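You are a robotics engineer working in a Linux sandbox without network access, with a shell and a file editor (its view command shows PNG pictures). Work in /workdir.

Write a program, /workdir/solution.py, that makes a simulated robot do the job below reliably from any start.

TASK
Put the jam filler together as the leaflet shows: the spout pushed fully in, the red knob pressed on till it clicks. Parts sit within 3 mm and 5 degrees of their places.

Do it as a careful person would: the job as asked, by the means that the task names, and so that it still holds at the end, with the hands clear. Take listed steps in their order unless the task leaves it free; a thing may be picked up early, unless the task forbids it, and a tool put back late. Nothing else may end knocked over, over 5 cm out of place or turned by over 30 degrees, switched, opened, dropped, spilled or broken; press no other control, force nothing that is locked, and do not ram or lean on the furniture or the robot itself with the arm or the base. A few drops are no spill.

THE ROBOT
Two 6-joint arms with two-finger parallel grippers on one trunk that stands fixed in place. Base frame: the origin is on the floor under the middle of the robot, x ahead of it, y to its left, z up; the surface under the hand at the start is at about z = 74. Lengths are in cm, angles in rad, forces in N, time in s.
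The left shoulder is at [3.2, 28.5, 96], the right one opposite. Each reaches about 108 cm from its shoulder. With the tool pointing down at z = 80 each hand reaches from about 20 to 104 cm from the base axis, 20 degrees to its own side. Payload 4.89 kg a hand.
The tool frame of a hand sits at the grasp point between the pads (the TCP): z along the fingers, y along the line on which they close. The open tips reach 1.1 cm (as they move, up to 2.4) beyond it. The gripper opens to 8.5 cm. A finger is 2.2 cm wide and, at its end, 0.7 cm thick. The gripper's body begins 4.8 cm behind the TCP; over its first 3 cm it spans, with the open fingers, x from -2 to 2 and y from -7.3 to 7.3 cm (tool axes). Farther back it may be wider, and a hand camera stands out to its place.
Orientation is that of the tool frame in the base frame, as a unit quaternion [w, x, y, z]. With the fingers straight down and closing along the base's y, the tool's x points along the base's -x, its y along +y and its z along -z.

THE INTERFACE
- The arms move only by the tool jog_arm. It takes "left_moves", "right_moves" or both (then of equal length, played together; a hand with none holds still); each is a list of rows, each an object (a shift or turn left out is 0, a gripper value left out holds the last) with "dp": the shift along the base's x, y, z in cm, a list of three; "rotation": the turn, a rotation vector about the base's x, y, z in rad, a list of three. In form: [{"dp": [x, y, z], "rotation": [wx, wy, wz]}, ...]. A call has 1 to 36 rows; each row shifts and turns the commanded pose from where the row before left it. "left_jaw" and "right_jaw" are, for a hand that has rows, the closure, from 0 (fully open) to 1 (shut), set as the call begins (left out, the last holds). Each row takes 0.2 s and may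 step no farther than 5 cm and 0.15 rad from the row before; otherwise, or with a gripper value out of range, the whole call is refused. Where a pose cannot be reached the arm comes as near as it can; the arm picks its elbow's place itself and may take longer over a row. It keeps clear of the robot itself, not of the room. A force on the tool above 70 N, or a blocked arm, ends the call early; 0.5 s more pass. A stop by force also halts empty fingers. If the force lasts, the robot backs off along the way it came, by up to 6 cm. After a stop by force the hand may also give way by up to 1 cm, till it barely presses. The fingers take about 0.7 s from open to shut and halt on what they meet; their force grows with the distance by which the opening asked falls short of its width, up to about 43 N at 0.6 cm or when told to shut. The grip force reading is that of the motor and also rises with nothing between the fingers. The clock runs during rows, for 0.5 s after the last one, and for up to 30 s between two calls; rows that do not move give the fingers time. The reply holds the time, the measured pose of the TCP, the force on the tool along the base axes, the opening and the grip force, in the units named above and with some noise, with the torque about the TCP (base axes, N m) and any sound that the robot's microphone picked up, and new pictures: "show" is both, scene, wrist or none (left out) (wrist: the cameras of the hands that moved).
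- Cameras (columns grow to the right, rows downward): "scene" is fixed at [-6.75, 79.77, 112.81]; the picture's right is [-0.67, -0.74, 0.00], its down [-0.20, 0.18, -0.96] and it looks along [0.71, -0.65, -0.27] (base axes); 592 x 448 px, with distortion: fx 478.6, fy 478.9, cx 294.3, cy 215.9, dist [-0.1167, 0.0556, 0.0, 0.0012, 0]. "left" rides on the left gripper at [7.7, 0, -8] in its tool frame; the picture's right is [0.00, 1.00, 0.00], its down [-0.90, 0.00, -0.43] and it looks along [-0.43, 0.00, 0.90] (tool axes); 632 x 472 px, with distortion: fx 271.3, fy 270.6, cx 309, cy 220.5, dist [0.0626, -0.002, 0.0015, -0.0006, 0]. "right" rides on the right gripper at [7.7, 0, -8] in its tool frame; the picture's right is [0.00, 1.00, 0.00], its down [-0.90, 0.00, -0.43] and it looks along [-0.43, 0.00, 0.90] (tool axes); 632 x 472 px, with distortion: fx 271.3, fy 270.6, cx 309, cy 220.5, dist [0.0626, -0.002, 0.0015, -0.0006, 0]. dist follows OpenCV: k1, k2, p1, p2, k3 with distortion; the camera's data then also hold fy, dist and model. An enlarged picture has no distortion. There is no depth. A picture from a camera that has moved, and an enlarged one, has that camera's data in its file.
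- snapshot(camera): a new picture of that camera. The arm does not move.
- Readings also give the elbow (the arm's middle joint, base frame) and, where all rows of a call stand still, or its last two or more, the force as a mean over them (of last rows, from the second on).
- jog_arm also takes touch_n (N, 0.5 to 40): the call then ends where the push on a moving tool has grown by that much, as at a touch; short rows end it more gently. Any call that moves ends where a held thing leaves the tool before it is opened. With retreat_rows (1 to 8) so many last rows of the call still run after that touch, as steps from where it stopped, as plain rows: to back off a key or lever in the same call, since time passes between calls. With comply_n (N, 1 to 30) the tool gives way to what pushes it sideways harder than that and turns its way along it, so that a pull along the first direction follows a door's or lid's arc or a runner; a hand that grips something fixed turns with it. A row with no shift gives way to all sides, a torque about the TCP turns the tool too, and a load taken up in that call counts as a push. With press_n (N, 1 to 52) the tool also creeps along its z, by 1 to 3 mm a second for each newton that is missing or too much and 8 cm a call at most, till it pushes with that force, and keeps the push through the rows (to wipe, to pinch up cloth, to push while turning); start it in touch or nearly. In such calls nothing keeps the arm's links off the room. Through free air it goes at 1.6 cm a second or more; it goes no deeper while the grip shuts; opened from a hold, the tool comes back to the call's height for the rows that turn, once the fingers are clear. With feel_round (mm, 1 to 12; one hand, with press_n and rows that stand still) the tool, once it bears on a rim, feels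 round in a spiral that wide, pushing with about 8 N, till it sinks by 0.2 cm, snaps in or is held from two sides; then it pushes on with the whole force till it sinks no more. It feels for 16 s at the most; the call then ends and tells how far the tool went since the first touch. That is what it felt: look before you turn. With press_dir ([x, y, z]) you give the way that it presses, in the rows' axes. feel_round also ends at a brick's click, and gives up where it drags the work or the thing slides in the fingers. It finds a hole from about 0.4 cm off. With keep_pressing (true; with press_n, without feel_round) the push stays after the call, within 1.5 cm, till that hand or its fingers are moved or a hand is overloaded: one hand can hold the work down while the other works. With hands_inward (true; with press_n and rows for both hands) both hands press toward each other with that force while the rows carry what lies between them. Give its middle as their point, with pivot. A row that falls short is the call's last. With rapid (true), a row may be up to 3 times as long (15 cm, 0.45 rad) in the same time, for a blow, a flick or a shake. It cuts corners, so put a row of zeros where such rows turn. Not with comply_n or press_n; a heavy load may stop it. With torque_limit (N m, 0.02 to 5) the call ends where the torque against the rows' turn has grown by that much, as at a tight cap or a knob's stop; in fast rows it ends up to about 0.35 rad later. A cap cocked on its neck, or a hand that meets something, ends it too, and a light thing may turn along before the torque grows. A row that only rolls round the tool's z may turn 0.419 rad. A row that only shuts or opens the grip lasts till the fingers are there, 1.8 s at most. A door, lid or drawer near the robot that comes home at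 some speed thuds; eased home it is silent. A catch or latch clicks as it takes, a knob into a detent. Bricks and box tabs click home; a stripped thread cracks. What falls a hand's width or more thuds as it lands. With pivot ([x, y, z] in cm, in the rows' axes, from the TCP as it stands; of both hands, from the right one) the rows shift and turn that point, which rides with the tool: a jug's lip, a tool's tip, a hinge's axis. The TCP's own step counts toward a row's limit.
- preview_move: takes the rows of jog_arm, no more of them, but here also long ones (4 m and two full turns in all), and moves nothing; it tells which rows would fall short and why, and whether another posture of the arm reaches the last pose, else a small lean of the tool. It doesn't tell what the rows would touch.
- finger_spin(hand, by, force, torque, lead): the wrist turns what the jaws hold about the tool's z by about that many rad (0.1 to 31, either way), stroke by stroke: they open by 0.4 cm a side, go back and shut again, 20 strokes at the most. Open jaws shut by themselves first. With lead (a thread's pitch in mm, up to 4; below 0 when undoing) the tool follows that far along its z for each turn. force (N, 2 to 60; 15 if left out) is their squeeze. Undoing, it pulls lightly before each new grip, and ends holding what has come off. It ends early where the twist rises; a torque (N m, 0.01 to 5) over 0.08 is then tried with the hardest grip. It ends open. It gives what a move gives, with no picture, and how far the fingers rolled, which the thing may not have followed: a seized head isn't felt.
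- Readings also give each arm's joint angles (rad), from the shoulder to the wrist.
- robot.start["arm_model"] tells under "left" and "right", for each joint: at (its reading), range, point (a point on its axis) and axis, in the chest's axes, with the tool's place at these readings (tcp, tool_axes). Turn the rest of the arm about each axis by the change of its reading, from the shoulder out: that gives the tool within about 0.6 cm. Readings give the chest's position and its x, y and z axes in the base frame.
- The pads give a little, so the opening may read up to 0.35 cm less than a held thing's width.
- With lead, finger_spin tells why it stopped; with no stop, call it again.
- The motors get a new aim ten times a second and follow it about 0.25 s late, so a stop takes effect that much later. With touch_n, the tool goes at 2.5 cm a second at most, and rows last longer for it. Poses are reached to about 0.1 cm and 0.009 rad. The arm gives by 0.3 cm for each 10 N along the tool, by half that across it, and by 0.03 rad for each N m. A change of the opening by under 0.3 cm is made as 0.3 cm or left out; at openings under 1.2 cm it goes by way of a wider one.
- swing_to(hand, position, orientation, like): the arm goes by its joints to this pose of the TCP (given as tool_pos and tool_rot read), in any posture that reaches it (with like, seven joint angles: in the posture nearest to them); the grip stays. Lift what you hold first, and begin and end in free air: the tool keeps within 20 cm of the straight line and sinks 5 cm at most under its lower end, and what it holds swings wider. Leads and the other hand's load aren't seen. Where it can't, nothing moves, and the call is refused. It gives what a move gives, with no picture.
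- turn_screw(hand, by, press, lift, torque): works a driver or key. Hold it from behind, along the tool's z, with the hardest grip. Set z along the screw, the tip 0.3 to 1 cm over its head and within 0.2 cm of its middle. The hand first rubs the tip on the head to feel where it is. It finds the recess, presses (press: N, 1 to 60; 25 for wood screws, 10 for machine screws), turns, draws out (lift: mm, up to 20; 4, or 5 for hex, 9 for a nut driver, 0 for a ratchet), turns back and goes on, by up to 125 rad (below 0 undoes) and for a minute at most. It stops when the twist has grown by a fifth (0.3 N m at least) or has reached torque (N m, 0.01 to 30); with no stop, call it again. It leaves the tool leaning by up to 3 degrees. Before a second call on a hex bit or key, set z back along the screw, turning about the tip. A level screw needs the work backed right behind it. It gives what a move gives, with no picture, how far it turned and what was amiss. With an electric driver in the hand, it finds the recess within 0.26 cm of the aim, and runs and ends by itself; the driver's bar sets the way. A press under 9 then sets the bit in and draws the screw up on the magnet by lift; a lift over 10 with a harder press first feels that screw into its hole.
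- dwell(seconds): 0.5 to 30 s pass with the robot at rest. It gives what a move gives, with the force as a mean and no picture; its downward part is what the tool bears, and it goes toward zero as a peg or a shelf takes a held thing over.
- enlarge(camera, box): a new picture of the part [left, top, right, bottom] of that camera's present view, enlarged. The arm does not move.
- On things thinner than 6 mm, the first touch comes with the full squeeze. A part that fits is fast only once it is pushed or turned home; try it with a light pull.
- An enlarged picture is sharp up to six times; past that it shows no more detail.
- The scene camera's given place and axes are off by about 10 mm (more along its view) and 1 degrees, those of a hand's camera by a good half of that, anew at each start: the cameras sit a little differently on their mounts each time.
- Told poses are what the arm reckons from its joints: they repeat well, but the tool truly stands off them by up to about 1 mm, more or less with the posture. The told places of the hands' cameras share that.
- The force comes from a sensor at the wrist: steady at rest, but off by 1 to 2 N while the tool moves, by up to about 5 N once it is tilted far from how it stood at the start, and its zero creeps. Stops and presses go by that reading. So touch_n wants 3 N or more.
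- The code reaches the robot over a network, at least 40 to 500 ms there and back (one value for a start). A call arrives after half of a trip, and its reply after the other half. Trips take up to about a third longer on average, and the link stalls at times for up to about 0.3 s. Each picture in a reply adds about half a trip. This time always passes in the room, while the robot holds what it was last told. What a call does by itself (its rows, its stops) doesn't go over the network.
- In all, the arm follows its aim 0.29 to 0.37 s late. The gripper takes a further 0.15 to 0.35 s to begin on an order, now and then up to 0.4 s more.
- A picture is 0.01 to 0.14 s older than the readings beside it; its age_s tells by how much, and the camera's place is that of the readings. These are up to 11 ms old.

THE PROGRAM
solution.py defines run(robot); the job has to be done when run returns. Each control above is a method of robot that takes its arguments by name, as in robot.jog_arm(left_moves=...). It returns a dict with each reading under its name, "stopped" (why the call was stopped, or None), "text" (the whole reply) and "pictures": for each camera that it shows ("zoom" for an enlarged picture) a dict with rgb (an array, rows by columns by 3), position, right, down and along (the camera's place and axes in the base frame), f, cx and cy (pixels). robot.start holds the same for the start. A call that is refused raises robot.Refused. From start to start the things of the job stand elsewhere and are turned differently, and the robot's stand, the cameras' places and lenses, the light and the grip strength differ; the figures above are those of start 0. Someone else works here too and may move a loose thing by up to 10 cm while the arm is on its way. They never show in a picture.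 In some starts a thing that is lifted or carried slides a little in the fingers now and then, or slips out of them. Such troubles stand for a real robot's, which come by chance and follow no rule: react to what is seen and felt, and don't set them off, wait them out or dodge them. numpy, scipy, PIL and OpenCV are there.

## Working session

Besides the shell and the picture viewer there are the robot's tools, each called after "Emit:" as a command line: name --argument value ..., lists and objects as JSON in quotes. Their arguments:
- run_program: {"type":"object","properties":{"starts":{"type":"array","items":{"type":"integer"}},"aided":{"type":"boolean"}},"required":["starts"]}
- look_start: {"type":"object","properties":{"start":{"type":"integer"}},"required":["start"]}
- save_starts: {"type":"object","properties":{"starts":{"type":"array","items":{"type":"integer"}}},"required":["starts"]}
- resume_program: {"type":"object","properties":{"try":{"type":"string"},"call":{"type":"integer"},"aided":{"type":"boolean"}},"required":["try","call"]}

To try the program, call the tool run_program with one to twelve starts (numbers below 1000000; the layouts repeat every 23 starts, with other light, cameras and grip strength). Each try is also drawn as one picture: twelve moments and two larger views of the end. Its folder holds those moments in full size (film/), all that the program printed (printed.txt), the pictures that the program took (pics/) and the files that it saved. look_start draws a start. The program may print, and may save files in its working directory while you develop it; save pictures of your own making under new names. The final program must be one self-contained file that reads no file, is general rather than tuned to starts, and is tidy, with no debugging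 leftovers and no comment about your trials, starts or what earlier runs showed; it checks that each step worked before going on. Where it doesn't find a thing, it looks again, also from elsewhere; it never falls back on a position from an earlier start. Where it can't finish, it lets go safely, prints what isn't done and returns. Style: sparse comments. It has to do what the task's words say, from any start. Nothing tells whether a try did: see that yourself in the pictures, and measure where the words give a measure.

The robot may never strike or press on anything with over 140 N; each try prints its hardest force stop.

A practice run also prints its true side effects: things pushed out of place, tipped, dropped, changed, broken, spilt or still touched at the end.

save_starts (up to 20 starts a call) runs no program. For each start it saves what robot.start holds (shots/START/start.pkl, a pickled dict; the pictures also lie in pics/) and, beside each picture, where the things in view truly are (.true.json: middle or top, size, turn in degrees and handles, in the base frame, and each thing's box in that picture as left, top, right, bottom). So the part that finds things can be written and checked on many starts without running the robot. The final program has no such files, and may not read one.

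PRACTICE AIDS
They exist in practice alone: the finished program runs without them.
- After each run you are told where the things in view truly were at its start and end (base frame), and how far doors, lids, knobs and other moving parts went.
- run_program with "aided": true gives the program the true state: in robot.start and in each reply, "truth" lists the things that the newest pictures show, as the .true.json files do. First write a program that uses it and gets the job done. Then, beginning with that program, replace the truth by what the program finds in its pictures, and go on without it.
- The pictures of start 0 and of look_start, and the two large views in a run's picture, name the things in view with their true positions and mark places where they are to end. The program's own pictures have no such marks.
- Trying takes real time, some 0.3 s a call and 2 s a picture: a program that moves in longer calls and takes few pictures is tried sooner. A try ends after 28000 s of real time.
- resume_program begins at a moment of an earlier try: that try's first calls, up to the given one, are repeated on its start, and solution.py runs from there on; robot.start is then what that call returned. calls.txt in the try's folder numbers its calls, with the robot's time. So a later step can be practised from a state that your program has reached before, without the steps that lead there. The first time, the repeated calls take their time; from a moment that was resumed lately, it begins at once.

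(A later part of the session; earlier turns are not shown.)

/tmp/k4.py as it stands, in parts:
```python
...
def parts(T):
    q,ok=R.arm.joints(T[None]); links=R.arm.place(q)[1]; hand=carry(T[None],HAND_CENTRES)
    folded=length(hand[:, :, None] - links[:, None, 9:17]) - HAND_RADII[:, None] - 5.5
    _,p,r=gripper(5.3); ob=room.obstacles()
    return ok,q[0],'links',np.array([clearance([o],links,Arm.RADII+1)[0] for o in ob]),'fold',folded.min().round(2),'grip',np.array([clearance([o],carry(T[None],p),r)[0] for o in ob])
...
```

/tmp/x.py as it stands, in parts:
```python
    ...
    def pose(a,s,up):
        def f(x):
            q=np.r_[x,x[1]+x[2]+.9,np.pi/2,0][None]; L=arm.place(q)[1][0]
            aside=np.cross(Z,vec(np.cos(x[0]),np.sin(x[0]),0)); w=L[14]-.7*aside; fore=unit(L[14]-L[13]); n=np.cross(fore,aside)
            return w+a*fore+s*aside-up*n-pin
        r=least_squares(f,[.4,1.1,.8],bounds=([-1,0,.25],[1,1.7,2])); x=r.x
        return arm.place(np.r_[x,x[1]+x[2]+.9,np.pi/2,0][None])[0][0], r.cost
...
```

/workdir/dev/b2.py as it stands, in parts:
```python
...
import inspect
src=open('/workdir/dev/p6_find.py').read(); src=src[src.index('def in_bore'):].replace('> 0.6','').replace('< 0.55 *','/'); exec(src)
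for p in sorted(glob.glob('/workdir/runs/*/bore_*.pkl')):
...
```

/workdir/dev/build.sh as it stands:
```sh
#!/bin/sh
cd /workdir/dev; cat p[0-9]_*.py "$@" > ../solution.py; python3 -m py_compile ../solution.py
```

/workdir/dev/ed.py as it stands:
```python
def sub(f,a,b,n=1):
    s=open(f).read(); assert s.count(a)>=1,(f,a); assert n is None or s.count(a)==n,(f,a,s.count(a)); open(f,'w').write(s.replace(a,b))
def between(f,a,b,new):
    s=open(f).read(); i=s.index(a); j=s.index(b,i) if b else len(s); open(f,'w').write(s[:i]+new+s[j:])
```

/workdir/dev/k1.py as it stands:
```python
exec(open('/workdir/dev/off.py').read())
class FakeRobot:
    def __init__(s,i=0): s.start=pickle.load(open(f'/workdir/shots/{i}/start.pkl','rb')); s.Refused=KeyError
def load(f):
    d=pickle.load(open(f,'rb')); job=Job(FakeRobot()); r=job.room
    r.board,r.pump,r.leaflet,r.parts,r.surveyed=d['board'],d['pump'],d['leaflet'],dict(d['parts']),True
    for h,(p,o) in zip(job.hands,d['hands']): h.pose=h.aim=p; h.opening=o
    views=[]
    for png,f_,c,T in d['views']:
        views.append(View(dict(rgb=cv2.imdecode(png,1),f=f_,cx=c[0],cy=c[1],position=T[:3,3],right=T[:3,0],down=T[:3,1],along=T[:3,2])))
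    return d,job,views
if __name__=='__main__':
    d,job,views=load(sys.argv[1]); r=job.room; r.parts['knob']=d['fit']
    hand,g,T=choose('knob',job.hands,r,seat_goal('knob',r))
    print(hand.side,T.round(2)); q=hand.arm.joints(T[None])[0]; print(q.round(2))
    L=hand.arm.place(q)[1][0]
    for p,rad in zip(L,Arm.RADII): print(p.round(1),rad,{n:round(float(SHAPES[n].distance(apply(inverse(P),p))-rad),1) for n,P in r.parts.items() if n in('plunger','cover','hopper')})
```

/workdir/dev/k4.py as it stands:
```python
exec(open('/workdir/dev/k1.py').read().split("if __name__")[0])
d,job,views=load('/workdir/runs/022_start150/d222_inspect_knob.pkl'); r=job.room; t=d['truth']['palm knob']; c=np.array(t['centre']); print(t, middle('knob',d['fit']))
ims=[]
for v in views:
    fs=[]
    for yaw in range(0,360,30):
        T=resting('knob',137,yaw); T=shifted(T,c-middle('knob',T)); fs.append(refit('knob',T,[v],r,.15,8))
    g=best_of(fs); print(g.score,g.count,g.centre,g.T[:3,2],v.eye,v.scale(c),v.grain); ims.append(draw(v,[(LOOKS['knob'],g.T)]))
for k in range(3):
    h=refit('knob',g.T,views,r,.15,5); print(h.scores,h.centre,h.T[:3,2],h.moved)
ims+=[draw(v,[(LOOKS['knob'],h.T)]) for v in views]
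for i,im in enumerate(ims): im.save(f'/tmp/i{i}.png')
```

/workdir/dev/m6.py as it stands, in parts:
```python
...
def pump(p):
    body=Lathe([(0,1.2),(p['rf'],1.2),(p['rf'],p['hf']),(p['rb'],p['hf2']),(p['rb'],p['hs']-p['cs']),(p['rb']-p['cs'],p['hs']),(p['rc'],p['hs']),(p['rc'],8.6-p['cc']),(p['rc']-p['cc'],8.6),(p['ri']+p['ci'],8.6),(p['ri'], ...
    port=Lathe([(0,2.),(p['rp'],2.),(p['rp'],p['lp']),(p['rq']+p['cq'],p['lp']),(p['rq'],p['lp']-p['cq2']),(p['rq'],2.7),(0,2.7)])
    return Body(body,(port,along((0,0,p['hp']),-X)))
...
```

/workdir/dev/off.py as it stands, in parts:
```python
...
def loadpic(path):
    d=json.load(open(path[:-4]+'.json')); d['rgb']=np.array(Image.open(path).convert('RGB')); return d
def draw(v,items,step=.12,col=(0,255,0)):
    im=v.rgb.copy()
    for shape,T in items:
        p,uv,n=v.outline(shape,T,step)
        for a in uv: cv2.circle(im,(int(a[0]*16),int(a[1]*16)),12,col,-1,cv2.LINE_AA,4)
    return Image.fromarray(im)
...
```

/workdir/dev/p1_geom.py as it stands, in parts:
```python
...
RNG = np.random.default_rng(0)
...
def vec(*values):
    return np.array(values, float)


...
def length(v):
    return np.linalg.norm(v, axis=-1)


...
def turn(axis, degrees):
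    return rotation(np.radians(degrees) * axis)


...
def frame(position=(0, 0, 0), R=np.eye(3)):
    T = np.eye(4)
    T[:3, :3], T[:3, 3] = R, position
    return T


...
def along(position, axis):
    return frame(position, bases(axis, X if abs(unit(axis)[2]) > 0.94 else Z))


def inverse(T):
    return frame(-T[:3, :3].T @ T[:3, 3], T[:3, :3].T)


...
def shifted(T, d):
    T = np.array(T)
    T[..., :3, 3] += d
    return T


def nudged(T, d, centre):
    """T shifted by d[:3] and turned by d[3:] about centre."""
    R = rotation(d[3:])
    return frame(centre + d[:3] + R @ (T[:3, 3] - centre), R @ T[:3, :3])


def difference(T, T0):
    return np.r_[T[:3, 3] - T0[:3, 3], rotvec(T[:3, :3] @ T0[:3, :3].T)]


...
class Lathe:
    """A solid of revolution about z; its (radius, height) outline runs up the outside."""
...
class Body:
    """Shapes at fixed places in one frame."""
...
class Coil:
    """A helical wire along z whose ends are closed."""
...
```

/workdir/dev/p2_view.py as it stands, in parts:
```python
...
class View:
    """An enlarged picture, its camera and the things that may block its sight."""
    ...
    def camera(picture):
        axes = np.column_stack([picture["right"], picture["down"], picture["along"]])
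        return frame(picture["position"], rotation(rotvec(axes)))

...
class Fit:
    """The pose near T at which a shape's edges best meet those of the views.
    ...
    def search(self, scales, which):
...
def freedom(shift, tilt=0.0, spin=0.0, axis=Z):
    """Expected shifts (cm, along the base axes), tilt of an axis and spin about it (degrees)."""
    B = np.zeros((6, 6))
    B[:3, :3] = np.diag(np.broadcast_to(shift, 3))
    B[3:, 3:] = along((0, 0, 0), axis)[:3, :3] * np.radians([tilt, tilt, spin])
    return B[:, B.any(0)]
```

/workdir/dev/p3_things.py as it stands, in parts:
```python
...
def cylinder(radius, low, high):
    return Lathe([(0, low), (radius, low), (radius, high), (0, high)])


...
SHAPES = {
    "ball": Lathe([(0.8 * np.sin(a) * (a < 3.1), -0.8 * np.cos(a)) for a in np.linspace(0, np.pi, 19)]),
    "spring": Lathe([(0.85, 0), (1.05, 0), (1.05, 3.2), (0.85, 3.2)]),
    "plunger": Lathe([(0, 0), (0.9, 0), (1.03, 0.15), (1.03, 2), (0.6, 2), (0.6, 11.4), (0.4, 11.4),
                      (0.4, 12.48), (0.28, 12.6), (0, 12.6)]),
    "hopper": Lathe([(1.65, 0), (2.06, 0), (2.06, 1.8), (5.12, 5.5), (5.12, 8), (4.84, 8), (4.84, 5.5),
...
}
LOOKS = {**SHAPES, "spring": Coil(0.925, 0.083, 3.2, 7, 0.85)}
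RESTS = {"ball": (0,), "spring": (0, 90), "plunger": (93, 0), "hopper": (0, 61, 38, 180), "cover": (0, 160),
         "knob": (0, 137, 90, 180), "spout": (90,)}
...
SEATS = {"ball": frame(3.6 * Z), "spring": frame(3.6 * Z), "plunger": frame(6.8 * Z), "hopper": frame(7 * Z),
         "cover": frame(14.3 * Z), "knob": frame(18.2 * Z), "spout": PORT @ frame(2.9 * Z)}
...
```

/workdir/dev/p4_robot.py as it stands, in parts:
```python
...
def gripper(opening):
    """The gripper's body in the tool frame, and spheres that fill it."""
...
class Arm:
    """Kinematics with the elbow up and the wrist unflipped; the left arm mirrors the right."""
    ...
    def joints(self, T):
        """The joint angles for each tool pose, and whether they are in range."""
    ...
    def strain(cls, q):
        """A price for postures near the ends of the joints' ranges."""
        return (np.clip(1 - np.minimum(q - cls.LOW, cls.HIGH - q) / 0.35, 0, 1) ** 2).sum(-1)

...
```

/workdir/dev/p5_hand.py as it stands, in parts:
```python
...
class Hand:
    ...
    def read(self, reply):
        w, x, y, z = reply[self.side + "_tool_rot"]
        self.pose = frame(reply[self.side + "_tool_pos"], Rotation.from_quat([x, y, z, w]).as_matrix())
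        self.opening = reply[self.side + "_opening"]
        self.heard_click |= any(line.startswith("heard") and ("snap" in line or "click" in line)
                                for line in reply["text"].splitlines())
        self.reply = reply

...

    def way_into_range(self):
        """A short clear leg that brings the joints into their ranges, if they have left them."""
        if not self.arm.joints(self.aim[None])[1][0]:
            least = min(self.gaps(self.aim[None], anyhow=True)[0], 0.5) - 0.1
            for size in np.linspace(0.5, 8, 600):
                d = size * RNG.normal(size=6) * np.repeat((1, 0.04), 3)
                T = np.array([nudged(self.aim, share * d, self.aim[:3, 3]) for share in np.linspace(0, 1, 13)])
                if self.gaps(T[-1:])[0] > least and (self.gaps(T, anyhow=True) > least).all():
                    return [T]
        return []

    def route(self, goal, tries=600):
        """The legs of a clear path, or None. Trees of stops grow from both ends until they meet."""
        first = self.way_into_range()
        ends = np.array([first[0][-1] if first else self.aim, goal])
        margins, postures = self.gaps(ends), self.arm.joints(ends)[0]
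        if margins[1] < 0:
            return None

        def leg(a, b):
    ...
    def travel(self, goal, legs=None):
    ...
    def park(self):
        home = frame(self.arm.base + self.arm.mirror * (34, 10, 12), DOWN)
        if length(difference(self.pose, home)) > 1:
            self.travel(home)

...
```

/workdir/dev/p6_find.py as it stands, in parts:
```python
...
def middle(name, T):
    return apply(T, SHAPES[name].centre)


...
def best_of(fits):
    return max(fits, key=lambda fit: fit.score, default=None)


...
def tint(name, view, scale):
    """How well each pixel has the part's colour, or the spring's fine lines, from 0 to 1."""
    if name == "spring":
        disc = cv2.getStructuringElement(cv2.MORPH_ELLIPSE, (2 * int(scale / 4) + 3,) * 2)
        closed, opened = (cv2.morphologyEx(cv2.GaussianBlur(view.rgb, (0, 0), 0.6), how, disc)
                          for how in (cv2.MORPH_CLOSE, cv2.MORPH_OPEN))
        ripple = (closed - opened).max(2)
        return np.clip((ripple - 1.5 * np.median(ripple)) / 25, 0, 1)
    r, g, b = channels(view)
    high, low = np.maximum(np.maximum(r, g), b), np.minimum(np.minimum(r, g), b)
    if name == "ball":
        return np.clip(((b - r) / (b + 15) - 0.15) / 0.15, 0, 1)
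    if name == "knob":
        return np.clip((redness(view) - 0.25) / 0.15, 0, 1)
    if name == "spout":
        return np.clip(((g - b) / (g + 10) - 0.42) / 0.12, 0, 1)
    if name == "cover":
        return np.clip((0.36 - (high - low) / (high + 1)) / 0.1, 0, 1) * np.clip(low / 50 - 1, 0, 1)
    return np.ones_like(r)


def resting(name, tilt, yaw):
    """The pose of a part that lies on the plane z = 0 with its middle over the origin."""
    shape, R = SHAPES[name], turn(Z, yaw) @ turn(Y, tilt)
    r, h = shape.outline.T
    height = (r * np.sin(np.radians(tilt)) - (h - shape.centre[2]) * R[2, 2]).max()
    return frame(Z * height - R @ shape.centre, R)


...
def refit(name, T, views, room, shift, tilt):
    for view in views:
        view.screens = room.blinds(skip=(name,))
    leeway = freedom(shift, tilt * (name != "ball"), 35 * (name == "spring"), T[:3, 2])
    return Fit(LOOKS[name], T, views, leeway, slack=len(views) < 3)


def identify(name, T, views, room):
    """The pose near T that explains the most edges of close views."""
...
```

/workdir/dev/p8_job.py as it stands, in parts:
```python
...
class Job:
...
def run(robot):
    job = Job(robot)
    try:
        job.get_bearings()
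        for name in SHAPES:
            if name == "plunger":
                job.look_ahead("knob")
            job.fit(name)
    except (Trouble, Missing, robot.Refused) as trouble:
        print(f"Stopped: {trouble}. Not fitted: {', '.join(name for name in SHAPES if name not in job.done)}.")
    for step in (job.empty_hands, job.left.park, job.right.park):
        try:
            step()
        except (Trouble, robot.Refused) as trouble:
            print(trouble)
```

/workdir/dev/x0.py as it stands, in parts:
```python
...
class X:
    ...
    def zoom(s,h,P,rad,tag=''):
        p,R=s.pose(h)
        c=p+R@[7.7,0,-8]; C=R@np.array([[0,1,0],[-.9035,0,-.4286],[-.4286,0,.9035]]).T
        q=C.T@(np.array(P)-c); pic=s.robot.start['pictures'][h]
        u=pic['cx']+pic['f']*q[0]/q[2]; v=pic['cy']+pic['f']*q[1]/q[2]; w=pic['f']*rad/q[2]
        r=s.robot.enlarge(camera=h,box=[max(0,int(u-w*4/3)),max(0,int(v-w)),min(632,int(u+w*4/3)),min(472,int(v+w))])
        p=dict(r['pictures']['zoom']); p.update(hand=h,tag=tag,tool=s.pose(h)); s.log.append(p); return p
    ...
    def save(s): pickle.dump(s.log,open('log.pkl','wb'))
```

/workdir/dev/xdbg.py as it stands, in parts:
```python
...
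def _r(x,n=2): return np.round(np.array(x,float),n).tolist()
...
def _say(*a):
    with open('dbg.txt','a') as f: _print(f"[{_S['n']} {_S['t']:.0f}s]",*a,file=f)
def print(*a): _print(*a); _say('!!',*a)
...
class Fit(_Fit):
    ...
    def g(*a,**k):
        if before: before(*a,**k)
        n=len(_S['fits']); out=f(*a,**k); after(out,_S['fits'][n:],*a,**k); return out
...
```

```bash
cd /workdir; python3 - <<'EOF'
import pickle,numpy as np
d=pickle.load(open('runs/028_start169/d168_align_plunger.pkl','rb'))
s=f'''

def run(robot):
    np.set_printoptions(precision=3,suppress=True,linewidth=200)
    job=Job(robot); room=job.room
    room.board=np.array({d["board"].tolist()}); room.pump=np.array({d["pump"].tolist()}); room.leaflet=np.array({d["leaflet"].tolist()})
    room.parts={{k:np.array(v) for k,v in { {k:v.tolist() for k,v in d["parts"].items()} }.items()}}; room.surveyed=True
    for n in("plunger","hopper"): room.parts[n]=room.pump@SEATS[n]
    R=job.right
    def show(): print(np.array(R.reply["right_joint angles"]),R.arm.joints(R.pose[None]),R.reply["right_elbow"],R.pose[:3,3])
    show()
    first=R.way_into_range(); print(difference(first[0][-1],R.aim) if first else None)
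    if first: R.travel(first[0][-1],first); show()
    R.park(); show()
'''
open('dev/x10.py','w').write(s)
EOF
dev/build.sh x10.py
```

```text
(no output)
```

Emit:
resume_program --try "028_start169" --call 199

```text
start 169: the program crashed; ended at 553 s after 0 calls; force stops 0; side effects: none; picture: runs/030_start169/film.png
truly, at the start (base frame, cm): valve ball middle [69.0, 7.0, 77.0], turned -90.0 degrees; return spring middle [80.4, 16.9, 76.8], turned -43.0 degrees; plunger middle [84.0, 6.0, 81.5], turned -90.0 degrees; jam hopper middle [83.3, -38.6, 77.8], turned -179.0 degrees; hopper cover middle [67.1, -22.4, 76.6], turned -169.0 degrees; filling spout middle [67.5, -4.9, 77.2], turned 177.0 degrees; palm knob middle [76.4, 5.3, 76.7], turned -116.0 degrees; filler pump middle [79.5, -6.0, 79.5], turned -90.0 degrees; filler board middle [76.5, -6.0, 75.7], turned -90.0 degrees; leaflet middle [83.2, 45.7, 87.3], turned -90.0 degrees
truly, at the end (base frame, cm): valve ball middle [81.0, -6.1, 78.8], turned -100.0 degrees; return spring middle [81.0, -6.1, 80.4], turned -33.0 degrees; plunger middle [81.0, -6.0, 88.3], turned -155.0 degrees; jam hopper middle [81.1, -6.0, 86.2], turned 34.0 degrees; hopper cover middle [67.1, -22.4, 76.6], turned -169.0 degrees; filling spout middle [67.6, -4.9, 77.2], turned 180.0 degrees; palm knob middle [76.1, 5.4, 76.7], turned -118.0 degrees; filler pump middle [79.5, -6.0, 79.5], turned -90.0 degrees; filler board middle [76.5, -6.0, 75.7], turned -90.0 degrees; steel tray middle [117.5, -14.5, 76.1], turned -91.0 degrees; small ridged block middle [116.4, 2.6, 74.6], turned -115.0 degrees; small piece of dough middle [113.1, 10.0, 74.9]
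Traceback (most recent call last):
  File "solution.py", line 1801, in run
    job=Job(robot); room=job.room
  File "solution.py", line 1359, in __init__
    self.left, self.right = self.hands = [Hand(robot, side, self.room) for side in ("left", "right")]
                                          ~~~~^^^^^^^^^^^^^^^^^^^^^^^^
  File "solution.py", line 757, in __init__
    self.camera = Camera(robot, side, self.pose)
                  ~~~~~~^^^^^^^^^^^^^^^^^^^^^^^^
  File "solution.py", line 381, in __init__
    picture = robot.start["pictures"][name]
              ~~~~~~~~~~~~~~~~~~~~~~~^^^^^^
KeyError: 'left'
```

```bash
cd /workdir; python3 - <<'EOF'
s=open('dev/x10.py').read()
s=s.replace("    job=Job(robot)","    for c in('left','right','scene'): robot.start['pictures'][c]=robot.snapshot(camera=c)['pictures'][c]\n    print(list(robot.start))\n    job=Job(robot)")
open('dev/x10.py','w').write(s)
EOF
dev/build.sh x10.py
```

```text
(no output)
```

Emit:
resume_program --try "028_start169" --call 199

```text
start 169: the program ran to its end; ended at 566 s after 5 calls; force stops 0; side effects: none; picture: runs/031_start169/film.png
truly, at the start (base frame, cm): valve ball middle [69.0, 7.0, 77.0], turned -90.0 degrees; return spring middle [80.4, 16.9, 76.8], turned -43.0 degrees; plunger middle [84.0, 6.0, 81.5], turned -90.0 degrees; jam hopper middle [83.3, -38.6, 77.8], turned -179.0 degrees; hopper cover middle [67.1, -22.4, 76.6], turned -169.0 degrees; filling spout middle [67.5, -4.9, 77.2], turned 177.0 degrees; palm knob middle [76.4, 5.3, 76.7], turned -116.0 degrees; filler pump middle [79.5, -6.0, 79.5], turned -90.0 degrees; filler board middle [76.5, -6.0, 75.7], turned -90.0 degrees; leaflet middle [83.2, 45.7, 87.3], turned -90.0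 degrees
truly, at the end (base frame, cm): plunger middle [81.0, -6.0, 88.3], turned -155.0 degrees; jam hopper middle [81.1, -6.0, 86.2], turned 34.0 degrees; hopper cover middle [67.1, -22.4, 76.6], turned -169.0 degrees; filling spout middle [67.6, -4.9, 77.2], turned 180.0 degrees; palm knob middle [76.1, 5.4, 76.7], turned -118.0 degrees
['stopped', 'text', 'time_s', 'left_tool_pos', 'left_tool_rot', 'left_ft_force', 'left_wrist_torque', 'left_opening', 'left_gripper_force', 'left_joint angles', 'left_elbow', 'right_tool_pos', 'right_tool_rot', 'right_ft_force', 'right_wrist_torque', 'right_opening', 'right_gripper_force', 'right_joint angles', 'right_elbow', "right joints allow a turn about the tool's z of", 'chest position', 'chest axes', 'pictures', 'arm_model']
[-0.054  1.566  0.     0.021  0.241  0.407  0.209] (array([[-0.054,  1.555,  0.041,  0.254,  0.406,  0.21 ]]), array([False])) [48.5, -43.59, 96.2] [ 82.46 -10.47  83.77]
[-0.117 -0.766  0.622 -0.037 -0.02   0.018]
[-0.061  1.501  0.     0.122  0.346  0.442  0.26 ] (array([[-0.06 ,  1.499,  0.127,  0.349,  0.442,  0.261]]), array([False])) [48.4, -43.9, 99.01] [ 82.5  -11.3   84.35]
[-0.099 -0.389  0.     2.037  1.648  1.573 -0.101] (array([[-0.099, -0.389,  2.036,  1.646,  1.573, -0.101]]), array([ True])) [-10.0, -39.69, 135.3] [ 40.08 -32.   108.1 ]
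```

```bash
cd /workdir/dev; cat > /tmp/e1.py <<'EOF'
exec(open('/workdir/dev/ed.py').read())
between('p5_hand.py','    def way_into_range(self):','    def route(self','''    def way_into_range(self):
        """A short clear leg that brings the joints into their ranges, if they have left them."""
        if self.arm.joints(self.aim[None])[1][0]:
            return []
        least = min(self.gaps(self.aim[None], anyhow=True)[0], 0.5) - 0.1
        moves = RNG.normal(size=(400, 6)) * RNG.uniform(0.5, 5, (400, 1)) * np.repeat((1, 0.04), 3)
        ends = np.array([nudged(self.aim, d, self.aim[:3, 3]) for d in moves])
        gaps = self.gaps(ends)
        for i in np.argsort(Arm.strain(self.arm.joints(ends)[0]) - gaps + 0.1 * length(moves)):
            T = np.array([nudged(self.aim, share * moves[i], self.aim[:3, 3]) for share in np.linspace(0, 1, 17)])
            if gaps[i] > least and (self.gaps(T, anyhow=True) > least).all():
                return [T]
        return []

''')
EOF
python3 /tmp/e1.py; cd ..; cat >> /tmp/k4.py <<'EOF'
for k in range(4):
    t0=time.time(); f=R.way_into_range(); print(difference(f[0][-1],R.aim),R.arm.joints(f[0][-1:]),R.gaps(f[0][-1:]),time.time()-t0)
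EOF
python3 -W ignore /tmp/k4.py 2>&1 | tail -7; ls dev/k[5-9].py; head -30 dev/k9.py
```

```text
2 0.460186243057251
2 0.26654720306396484
2 0.24300527572631836
[-1.5  -7.    2.58 -0.4  -0.17  0.05] (array([[-0.1 ,  1.06,  0.82,  1.2 ,  0.7 ,  0.74]]), array([ True])) [3.] 0.21085858345031738
[ 3.85 -3.38 -0.88 -0.45 -0.17 -0.04] (array([[-0.05,  1.18,  0.68,  1.38,  0.66,  0.96]]), array([ True])) [3.] 0.2502596378326416
[-1.23 -4.35  1.36 -0.23  0.09  0.03] (array([[-0.09,  1.25,  0.55,  0.76,  0.56,  0.64]]), array([ True])) [3.] 0.22500896453857422
[ 0.84 -4.84 -1.06 -0.24 -0.04 -0.22] (array([[-0.12,  1.07,  1.03,  1.5 ,  0.41,  0.94]]), array([ True])) [3.] 0.21680092811584473
dev/k5.py
dev/k6.py
dev/k7.py
dev/k8.py
dev/k9.py
exec(open('/workdir/dev/k1.py').read().split("if __name__")[0])
d,job,views=load('/workdir/runs/022_start150/d255_inspect_knob.pkl'); r=job.room
for k in range(5):
    r.parts['knob']=d['fit']
    for h in job.hands: h.load=None; h.pose=h.aim=frame(h.arm.base + h.arm.mirror * (34, 10, 12), DOWN)
    goal=rest_goal('knob',r); hand,g,T=choose('knob',job.hands,r,goal)
    way=r.way_out('knob',d['fit']); hand.pose=hand.aim=shifted(T,way); del r.parts['knob']; hand.load,hand.hold,hand.width,hand.opening='knob',g.hold,3.6,3.55
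    G,price,P=goal.best(hand,'knob',hand.hold,3.6); G=shifted(G,goal.way)
    print(hand.side,round(price,2),hand.arm.joints(np.array([hand.pose,G]))[0].round(2).tolist(),hand.gaps(np.array([hand.pose,G])).round(2),G[:3,3].round(1),hand.route(G) is not None)
```

```bash
cd /workdir; grep -n "plunger" runs/028_start169/dbg.txt | cut -c1-200; ls runs/028_start169/*.jpg | grep plunger; cat > /tmp/k5.py <<'EOF'
exec(open('/workdir/dev/k1.py').read().split("if __name__")[0])
np.set_printoptions(precision=2,suppress=True,linewidth=160)
d,job,views=load('runs/028_start169/d114_inspect_plunger.pkl'); room=job.room
print(d['truth']['plunger'],middle('plunger',d['T']),middle('plunger',d['fit']))
EOF
python3 -W ignore /tmp/k5.py
```

```text
3:[38 56s] stock {'ball': ([-12.0, 13.0, 1.9], 0), 'plunger': ([3.0, 11.9, 6.3], 0), 'spout': ([-13.5, 1.0, 1.9], 90), 'cover': ([-13.9, -16.5, 1.4], 1), 'knob': ([-4.6, 11.2, 1.6], 6), 'hopper': ([2.
4:[38 56s]   likely {'ball': 0.72, 'plunger': 0.54, 'spout': 0.28, 'cover': 0.81, 'knob': 0.69, 'hopper': 0.63, 'spring': 0.2}
32:[96 238s] inspect plunger True [0.72, 0.69] [3.0, 12.0, 6.3] [-0.0, 0.0, 1.0] err[-0.04, 0.02, -0.02] tilt 0/0 alt 0.0
33:[96 238s] plan plunger:right w1.2 th10 sp2 p0.1 z[0.1, 0.1, -1.0]
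37:[106 264s] !! the plunger slipped out of the fingers
39:[109 268s] seated plunger False [0.05, 0.09] [0.23, -0.32, -0.79] 6.9 err[2.23, -14.42, 11.47] tilt 7/93
40:[114 282s] inspect plunger False [0.29, 0.31] [-0.2, 7.4, 3.2] [-1.0, -0.0, -0.0] err[1.82, -6.68, 2.4] tilt 90/93 alt 0.28
41:[125 310s] stock {'plunger': ([-2.7, 15.3, 2.0], 80), 'spout': ([-13.5, 1.1, 2.0], 90), 'cover': ([-13.9, -16.5, 1.4], 1), 'knob': ([-4.7, 11.3, 1.5], 5), 'hopper': ([2.2, -32.7, 2.6], 60)}
42:[125 310s]   likely {'plunger': 0.28, 'spout': 0.3, 'cover': 0.8, 'knob': 0.55, 'hopper': 0.63}
44:[131 355s] inspect plunger True [0.58, 0.41] [-2.6, 14.3, 1.3] [0.14, 0.99, 0.01] err[-0.58, 0.22, 0.49] tilt 89/93 alt 0.4
45:[131 355s] plan plunger:left w1.2 th-60 sp2 p1.7 z[-0.1, -0.5, -0.9]
47:[134 372s] !! the plunger is not where it was
49:[138 382s] seated plunger False [0.07, 0.08] [-0.24, -0.04, 0.17] 4.8 err[1.77, -14.14, 12.44] tilt 5/93
50:[143 394s] inspect plunger True [0.58, 0.38] [-2.5, 14.3, 1.2] [0.14, 0.99, 0.01] err[-0.5, 0.22, 0.36] tilt 89/93 alt 0.39
51:[143 394s] plan plunger:left w1.2 th-60 sp2 p1.7 z[-0.1, -0.5, -0.9]
53:[146 410s] !! the plunger is not where it was
56:[150 419s] seated plunger False [0.11, 0.07] [-0.45, -0.01, 0.01] 1.1 err[1.55, -14.11, 12.27] tilt 1/93
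57:[155 433s] inspect plunger True [0.61, 0.49] [-2.5, 14.3, 1.1] [0.15, 0.99, -0.01] err[-0.45, 0.21, 0.28] tilt 91/93 alt 0.0
58:[155 433s] plan plunger:left w1.2 th-60 sp2 p1.7 z[-0.1, -0.5, -0.9]
61:[165 458s] aligned plunger [0.5, 0.55] dhold [0.05, 0.0, 0.0] 0.9 err[-0.18, 0.12, 0.02] tilt 1/2 far
63:[168 463s] aligned plunger [0.55, 0.63] dhold [0.02, 0.03, 0.02] 0.8 err[-0.14, 0.07, -0.03] tilt 1/1 close
68:[175 482s] seated plunger True [0.65, 0.83] [0.02, -0.01, 0.01] 0.1 err[0.02, -0.01, -0.03] tilt 0/0
runs/028_start169/o096_inspect_plunger.jpg
runs/028_start169/o104_pick_plunger.jpg
runs/028_start169/o109_seated_plunger.jpg
runs/028_start169/o114_inspect_plunger.jpg
runs/028_start169/o131_inspect_plunger.jpg
runs/028_start169/o138_seated_plunger.jpg
runs/028_start169/o143_inspect_plunger.jpg
runs/028_start169/o150_seated_plunger.jpg
runs/028_start169/o155_inspect_plunger.jpg
runs/028_start169/o162_pick_plunger.jpg
runs/028_start169/o165_align_plunger.jpg
runs/028_start169/o168_align_plunger.jpg
runs/028_start169/o175_seated_plunger.jpg
{'name': 'plunger', 'centre': [79.0, 8.1, 76.0], 'size': [2.1, 2.1, 12.6], 'yaw': -6.0, 'tilt': 93, 'foot_top_z': [74.3, 77.8]} [83.11  1.29 81.5 ] [80.82  1.42 78.4 ]
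```

```bash
cd /workdir; cat > /tmp/k5.py <<'EOF'
exec(open('/workdir/dev/k1.py').read().split("if __name__")[0])
import time
np.set_printoptions(precision=2,suppress=True,linewidth=160)
D='runs/028_start169/'
d,job,views=load(D+'d114_inspect_plunger.pkl'); room=job.room
pics={f:json.load(open(f)) for f in sorted(glob.glob(D+'pics/*zoom.json'))}
def told(p): return View.camera(p)
f=min(pics,key=lambda f:length(np.array(pics[f]['position'])-views[0].eye)); mount=inverse(told(pics[f]))@views[0].T; print(f,difference(mount,np.eye(4)))
true=vec(79.0,8.1,76.0)
def V(n):
    p=loadpic(D+f'pics/{n}_zoom.png'); return View(p,mount)
import sys
if len(sys.argv)>1: LOOKS['plunger']=Body(SHAPES['plunger'],cylinder(1.04,0.83,1.16))
ims=[]
for pair in((156,159),(171,173),(184,186)):
    vs=[V(n) for n in pair]
    T0=along(room.board[:3,3]+(-2.7,15.3,2.0),vec(.14,.97,.17))@frame(-SHAPES['plunger'].centre)
    T1=shifted(resting('plunger',93,84),true*(1,1,0)+Z*room.board[2,3])
    room.parts.pop('plunger',None)
    for T in(T0,T1):
        t0=time.time(); f=identify('plunger',T,vs,room); print(pair,np.round(f.scores,2),f.count,f.centre-true,f.T[:3,2],round(time.time()-t0,1))
    t0=time.time(); fs=search('plunger',vs,room,middle('plunger',T0),2.0,count=12); print('  search',[(round(f.score,2),(f.centre-true).round(2).tolist()) for f in fs[:3]],round(time.time()-t0,1))
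    ims+=[draw(v,[(LOOKS['plunger'],f.T)],.3) for v in vs]
W=Image.new('RGB',(632*2,472*3))
for i,im in enumerate(ims): W.paste(im.resize((632,472)),(i%2*632,i//2*472))
W.save('/tmp/a.png')
EOF
python3 -W ignore /tmp/k5.py; python3 -W ignore /tmp/k5.py ring
```

```text
runs/028_start169/pics/138_zoom.json [0.04 0.05 0.2  0.01 0.   0.  ]
(156, 159) [0.61 0.36] 142 [-0.31  0.77  0.06] [0.14 0.99 0.02] 3.7
(156, 159) [0.62 0.38] 142 [-0.29 -0.07 -0.23] [ 0.16  0.99 -0.02] 4.2
  search [(np.float64(0.5), [-0.54, -0.57, 0.12]), (np.float64(0.49), [0.08, 1.3, -0.29]), (np.float64(0.42), [-0.66, 1.53, 0.63])] 2.0
(171, 173) [0.56 0.37] 153 [-0.35  0.28  0.07] [-0.11 -0.99 -0.07] 3.7
(171, 173) [0.42 0.57] 151 [-0.11  0.07  0.03] [ 0.16  0.99 -0.05] 4.6
  search [(np.float64(0.44), [-0.28, 0.3, -0.07]), (np.float64(0.43), [-0.69, -0.72, 0.42]), (np.float64(0.43), [-0.15, 1.85, 0.09])] 2.1
(184, 186) [0.61 0.48] 145 [-0.44  0.17  0.26] [ 0.16  0.99 -0.03] 3.5
(184, 186) [0.6 0.5] 147 [-0.39  0.16  0.17] [ 0.16  0.99 -0.03] 1.2
  search [(np.float64(0.46), [-0.53, -0.82, 0.1]), (np.float64(0.44), [-0.08, 2.12, 0.09]), (np.float64(0.41), [-0.12, 2.14, 0.17])] 2.2
runs/028_start169/pics/138_zoom.json [0.04 0.05 0.2  0.01 0.   0.  ]
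(156, 159) [0.59 0.44] 156 [-0.38  0.3   0.06] [0.12 0.99 0.07] 4.5
(156, 159) [0.61 0.43] 157 [-0.35  0.29  0.03] [0.12 0.99 0.07] 5.0
  search [(np.float64(0.46), [-0.48, 0.47, 0.34]), (np.float64(0.43), [-0.39, 2.03, 0.2]), (np.float64(0.42), [-0.35, 0.45, 0.07])] 2.7
(171, 173) [0.49 0.36] 173 [-0.28  0.3  -0.07] [-0.12 -0.99 -0.04] 4.5
(171, 173) [0.43 0.61] 173 [-0.09  0.07  0.04] [ 0.16  0.99 -0.05] 4.7
  search [(np.float64(0.46), [-0.49, -0.51, 0.05]), (np.float64(0.43), [-0.17, 0.42, -0.27]), (np.float64(0.42), [-0.2, 1.6, 0.12])] 2.7
(184, 186) [0.58 0.39] 159 [-0.45 -0.5   0.05] [0.14 0.99 0.03] 4.4
(184, 186) [0.56 0.66] 173 [-0.07  0.08  0.05] [ 0.16  0.99 -0.05] 1.3
  search [(np.float64(0.45), [-0.7, -0.85, 0.47]), (np.float64(0.42), [-0.38, -0.08, 0.05]), (np.float64(0.41), [-0.01, 1.66, 0.06])] 2.8
```

View /tmp/a.png

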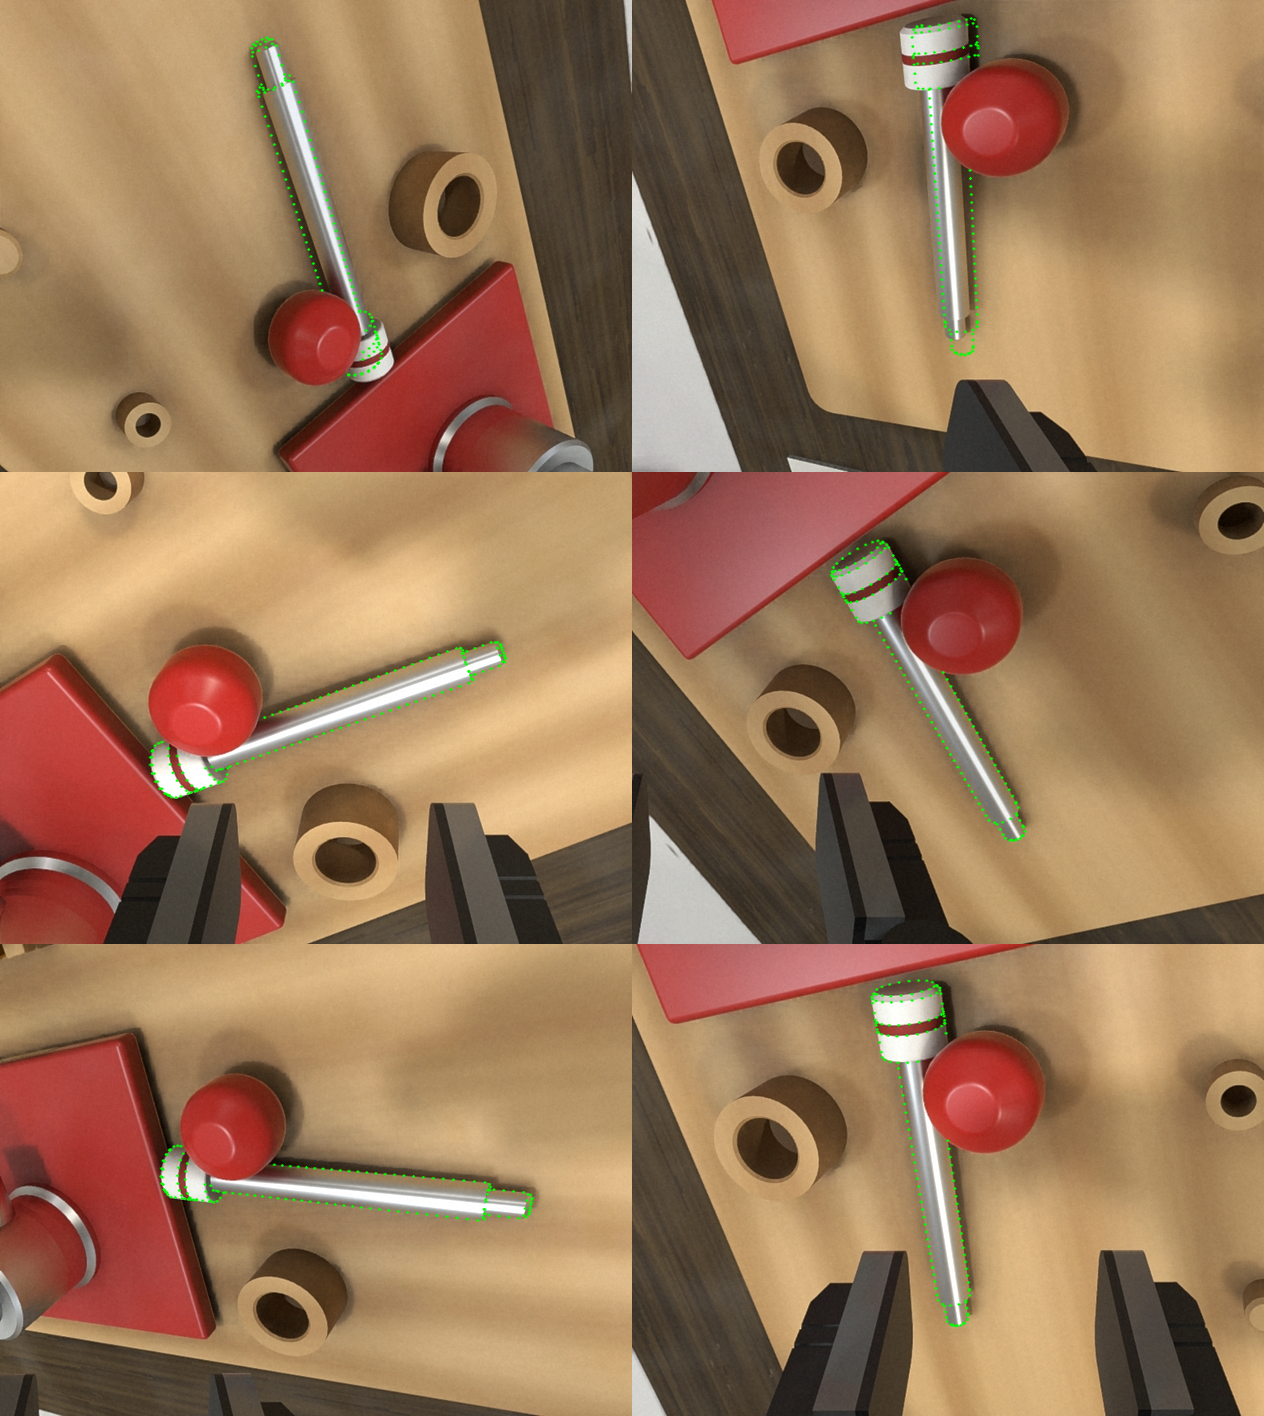

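```bash
cd /workdir/dev; cat > /tmp/e1.py <<'EOF'
exec(open('/workdir/dev/ed.py').read())
sub('p3_things.py','''LOOKS = {**SHAPES, "spring": Coil(0.925, 0.083, 3.2, 7, 0.85)}
''','''O_RING = cylinder(1.04, 0.83, 1.16)
PISTON = Body(Lathe([(0, 0), (0.9, 0), (1.03, 0.15), (1.03, 2), (0, 2)]), O_RING)
LOOKS = {**SHAPES, "spring": Coil(0.925, 0.083, 3.2, 7, 0.85), "plunger": Body(SHAPES["plunger"], O_RING)}
''')
sub('p6_find.py','''    if name == "knob":
        centred''','''    if name == "plunger":
        ends = [best_of(fits).T @ end for end in (np.eye(4), frame(12.6 * Z, turn(X, 180)))] * 3
        pistons = [Fit(PISTON, T, views, freedom(0.5, 2, 0, T[:3, 2]), points=120) for T in ends]
        fits += [refit(name, best_of(pistons).T, views, room, 0.05, tilt) for tilt in (0.5, 1.5, 3)]
    if name == "knob":
        centred''')
EOF
python3 /tmp/e1.py; cd ..; sed -i 's/^    t0=time.time(); fs=search.*$//; s/for T in(T0,T1):/for T in(T0,T1,T0,T1):/' /tmp/k5.py; python3 -W ignore /tmp/k5.py
```

```text
runs/028_start169/pics/138_zoom.json [0.04 0.05 0.2  0.01 0.   0.  ]
(156, 159) [0.4  0.65] 171 [-0.1   0.07  0.05] [ 0.16  0.99 -0.05] 6.9
(156, 159) [0.41 0.63] 171 [-0.09  0.07  0.03] [ 0.16  0.99 -0.05] 7.2
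(156, 159) [0.42 0.62] 171 [-0.11  0.07  0.04] [ 0.16  0.99 -0.05] 6.8
(156, 159) [0.42 0.63] 172 [-0.11  0.07  0.05] [ 0.16  0.99 -0.05] 7.0
(171, 173) [0.43 0.61] 173 [-0.08  0.07  0.03] [ 0.16  0.99 -0.05] 6.1
(171, 173) [0.43 0.6 ] 174 [-0.08  0.07  0.04] [ 0.16  0.99 -0.05] 7.3
(171, 173) [0.43 0.61] 173 [-0.08  0.08  0.04] [ 0.16  0.99 -0.05] 6.6
(171, 173) [0.43 0.61] 173 [-0.08  0.07  0.04] [ 0.16  0.99 -0.05] 7.6
(184, 186) [0.52 0.4 ] 157 [-0.18  1.35  0.07] [-0.16 -0.99  0.03] 6.7
(184, 186) [0.55 0.66] 174 [-0.07  0.08  0.04] [ 0.16  0.99 -0.05] 3.7
(184, 186) [0.55 0.67] 173 [-0.07  0.08  0.05] [ 0.16  0.99 -0.05] 6.4
(184, 186) [0.55 0.66] 174 [-0.07  0.08  0.05] [ 0.16  0.99 -0.05] 3.6
```

```bash
cd /workdir/dev; cat > /tmp/e1.py <<'EOF'
exec(open('/workdir/dev/ed.py').read())
sub('p6_find.py','''        ends = [best_of(fits).T @ end for end in (np.eye(4), frame(12.6 * Z, turn(X, 180)))] * 3
        pistons = [Fit(PISTON, T, views, freedom(0.5, 2, 0, T[:3, 2]), points=120) for T in ends]
''','''        ends = [best_of(fits).T @ end @ frame(by * Z)
                for end in (np.eye(4), frame(12.6 * Z, turn(X, 180))) for by in (-1.4, -0.5, 0, 0.5, 1.4)]
        pistons = [Fit(PISTON, end, views, freedom(0.5, 2, 0, end[:3, 2]), points=120) for end in ends]
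''')
EOF
python3 /tmp/e1.py; cd ..;  sed -i 's/for T in(T0,T1,T0,T1):/for T in(T0,T0,T0,T0,T0,T1):/' /tmp/k5.py; python3 -W ignore /tmp/k5.py; ls runs/02[678]*/d*_align_plunger.pkl | wc -l
```

```text
runs/028_start169/pics/138_zoom.json [0.04 0.05 0.2  0.01 0.   0.  ]
(156, 159) [0.42 0.64] 171 [-0.11  0.08  0.06] [ 0.15  0.99 -0.05] 6.8
(156, 159) [0.4  0.64] 172 [-0.1   0.07  0.04] [ 0.16  0.99 -0.05] 6.5
(156, 159) [0.41 0.63] 172 [-0.09  0.07  0.03] [ 0.16  0.99 -0.05] 7.0
(156, 159) [0.41 0.64] 172 [-0.09  0.07  0.03] [ 0.16  0.99 -0.05] 6.5
(156, 159) [0.4  0.64] 171 [-0.09  0.07  0.03] [ 0.16  0.99 -0.05] 6.4
(156, 159) [0.4  0.64] 172 [-0.1   0.07  0.04] [ 0.16  0.99 -0.05] 7.1
(171, 173) [0.43 0.61] 173 [-0.09  0.07  0.05] [ 0.16  0.99 -0.05] 7.1
(171, 173) [0.43 0.61] 173 [-0.09  0.07  0.04] [ 0.16  0.99 -0.05] 6.4
(171, 173) [0.43 0.61] 173 [-0.09  0.07  0.05] [ 0.16  0.99 -0.05] 6.2
(171, 173) [0.43 0.61] 174 [-0.09  0.08  0.05] [ 0.16  0.99 -0.05] 6.0
(171, 173) [0.43 0.61] 173 [-0.08  0.07  0.04] [ 0.16  0.99 -0.05] 5.6
(171, 173) [0.43 0.61] 173 [-0.08  0.07  0.04] [ 0.16  0.99 -0.05] 7.5
(184, 186) [0.56 0.66] 174 [-0.07  0.08  0.05] [ 0.16  0.99 -0.05] 6.8
(184, 186) [0.55 0.66] 174 [-0.08  0.08  0.07] [ 0.16  0.99 -0.05] 7.1
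(184, 186) [0.55 0.66] 174 [-0.07  0.08  0.05] [ 0.16  0.99 -0.05] 6.0
(184, 186) [0.56 0.66] 174 [-0.08  0.08  0.07] [ 0.16  0.99 -0.05] 6.1
(184, 186) [0.55 0.66] 174 [-0.07  0.08  0.05] [ 0.16  0.99 -0.05] 7.0
(184, 186) [0.55 0.66] 174 [-0.07  0.08  0.04] [ 0.16  0.99 -0.05] 3.8
8
```

```bash
cd /workdir; cat > /tmp/k6.py <<'EOF'
exec(open('/workdir/dev/k1.py').read().split("if __name__")[0])
np.set_printoptions(precision=2,suppress=True,linewidth=160)
ring=LOOKS['plunger']
for f in sorted(glob.glob('runs/028*/d*_align_plunger.pkl')):
    d,job,views=load(f); room=job.room; out=[]
    for v in views: v.blinds=[(gripper(round(o,1))[0],p) for p,o in d['hands']]
    for L in(SHAPES['plunger'],ring):
        LOOKS['plunger']=L; g=best_of(refit('plunger',d['T'],views,room,*l) for l in((.1,1),(.3,3)))
        out+=[np.round(g.scores,2),(g.T-d['fit'])[:3,3]]
    print(f[5:20],*out)
EOF
python3 -W ignore /tmp/k6.py; cat >> dev/xdbg.py <<'EOF'
_read=Hand.read
def _read2(self,reply):
    _read(self,reply); q,ok=self.arm.joints(self.pose[None]); j=np.delete(reply[self.side+'_joint angles'],2)
    if self.side=='right' and np.abs(q[0]-j).max()>.15 or not ok[0]: _say('   joints',self.side,_r(j),_r(q[0]),ok[0])
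Hand.read=_read2
EOF
dev/build.sh xdbg.py
```

```text
028_start162/d1 [0.57 0.57] [0.01 0.   0.  ] [0.59 0.61] [0.   0.01 0.02]
028_start163/d1 [0.63 0.62] [-0.03  0.01 -0.79] [0.61 0.59] [-0.03  0.01 -0.79]
028_start163/d1 [0.75 0.68] [ 0.01 -0.    0.  ] [0.78 0.75] [0.   0.   0.01]
028_start167/d1 [0.74 0.54] [-0.02  0.    0.02] [0.74 0.58] [-0.04 -0.01  0.03]
028_start169/d1 [0.55 0.64] [-0.05  0.02  0.02] [0.59 0.64] [-0.01  0.    0.01]
028_start174/d1 [0.62 0.62] [-0. -0. -0.] [0.61 0.67] [0.01 0.01 0.01]
028_start175/d1 [0.57 0.56] [ 0.  0. -0.] [0.6  0.56] [ 0.03 -0.   -0.04]
028_start178/d1 [0.56 0.54] [-0.    0.01 -0.01] [0.53 0.57] [-0.    0.   -0.01]
```

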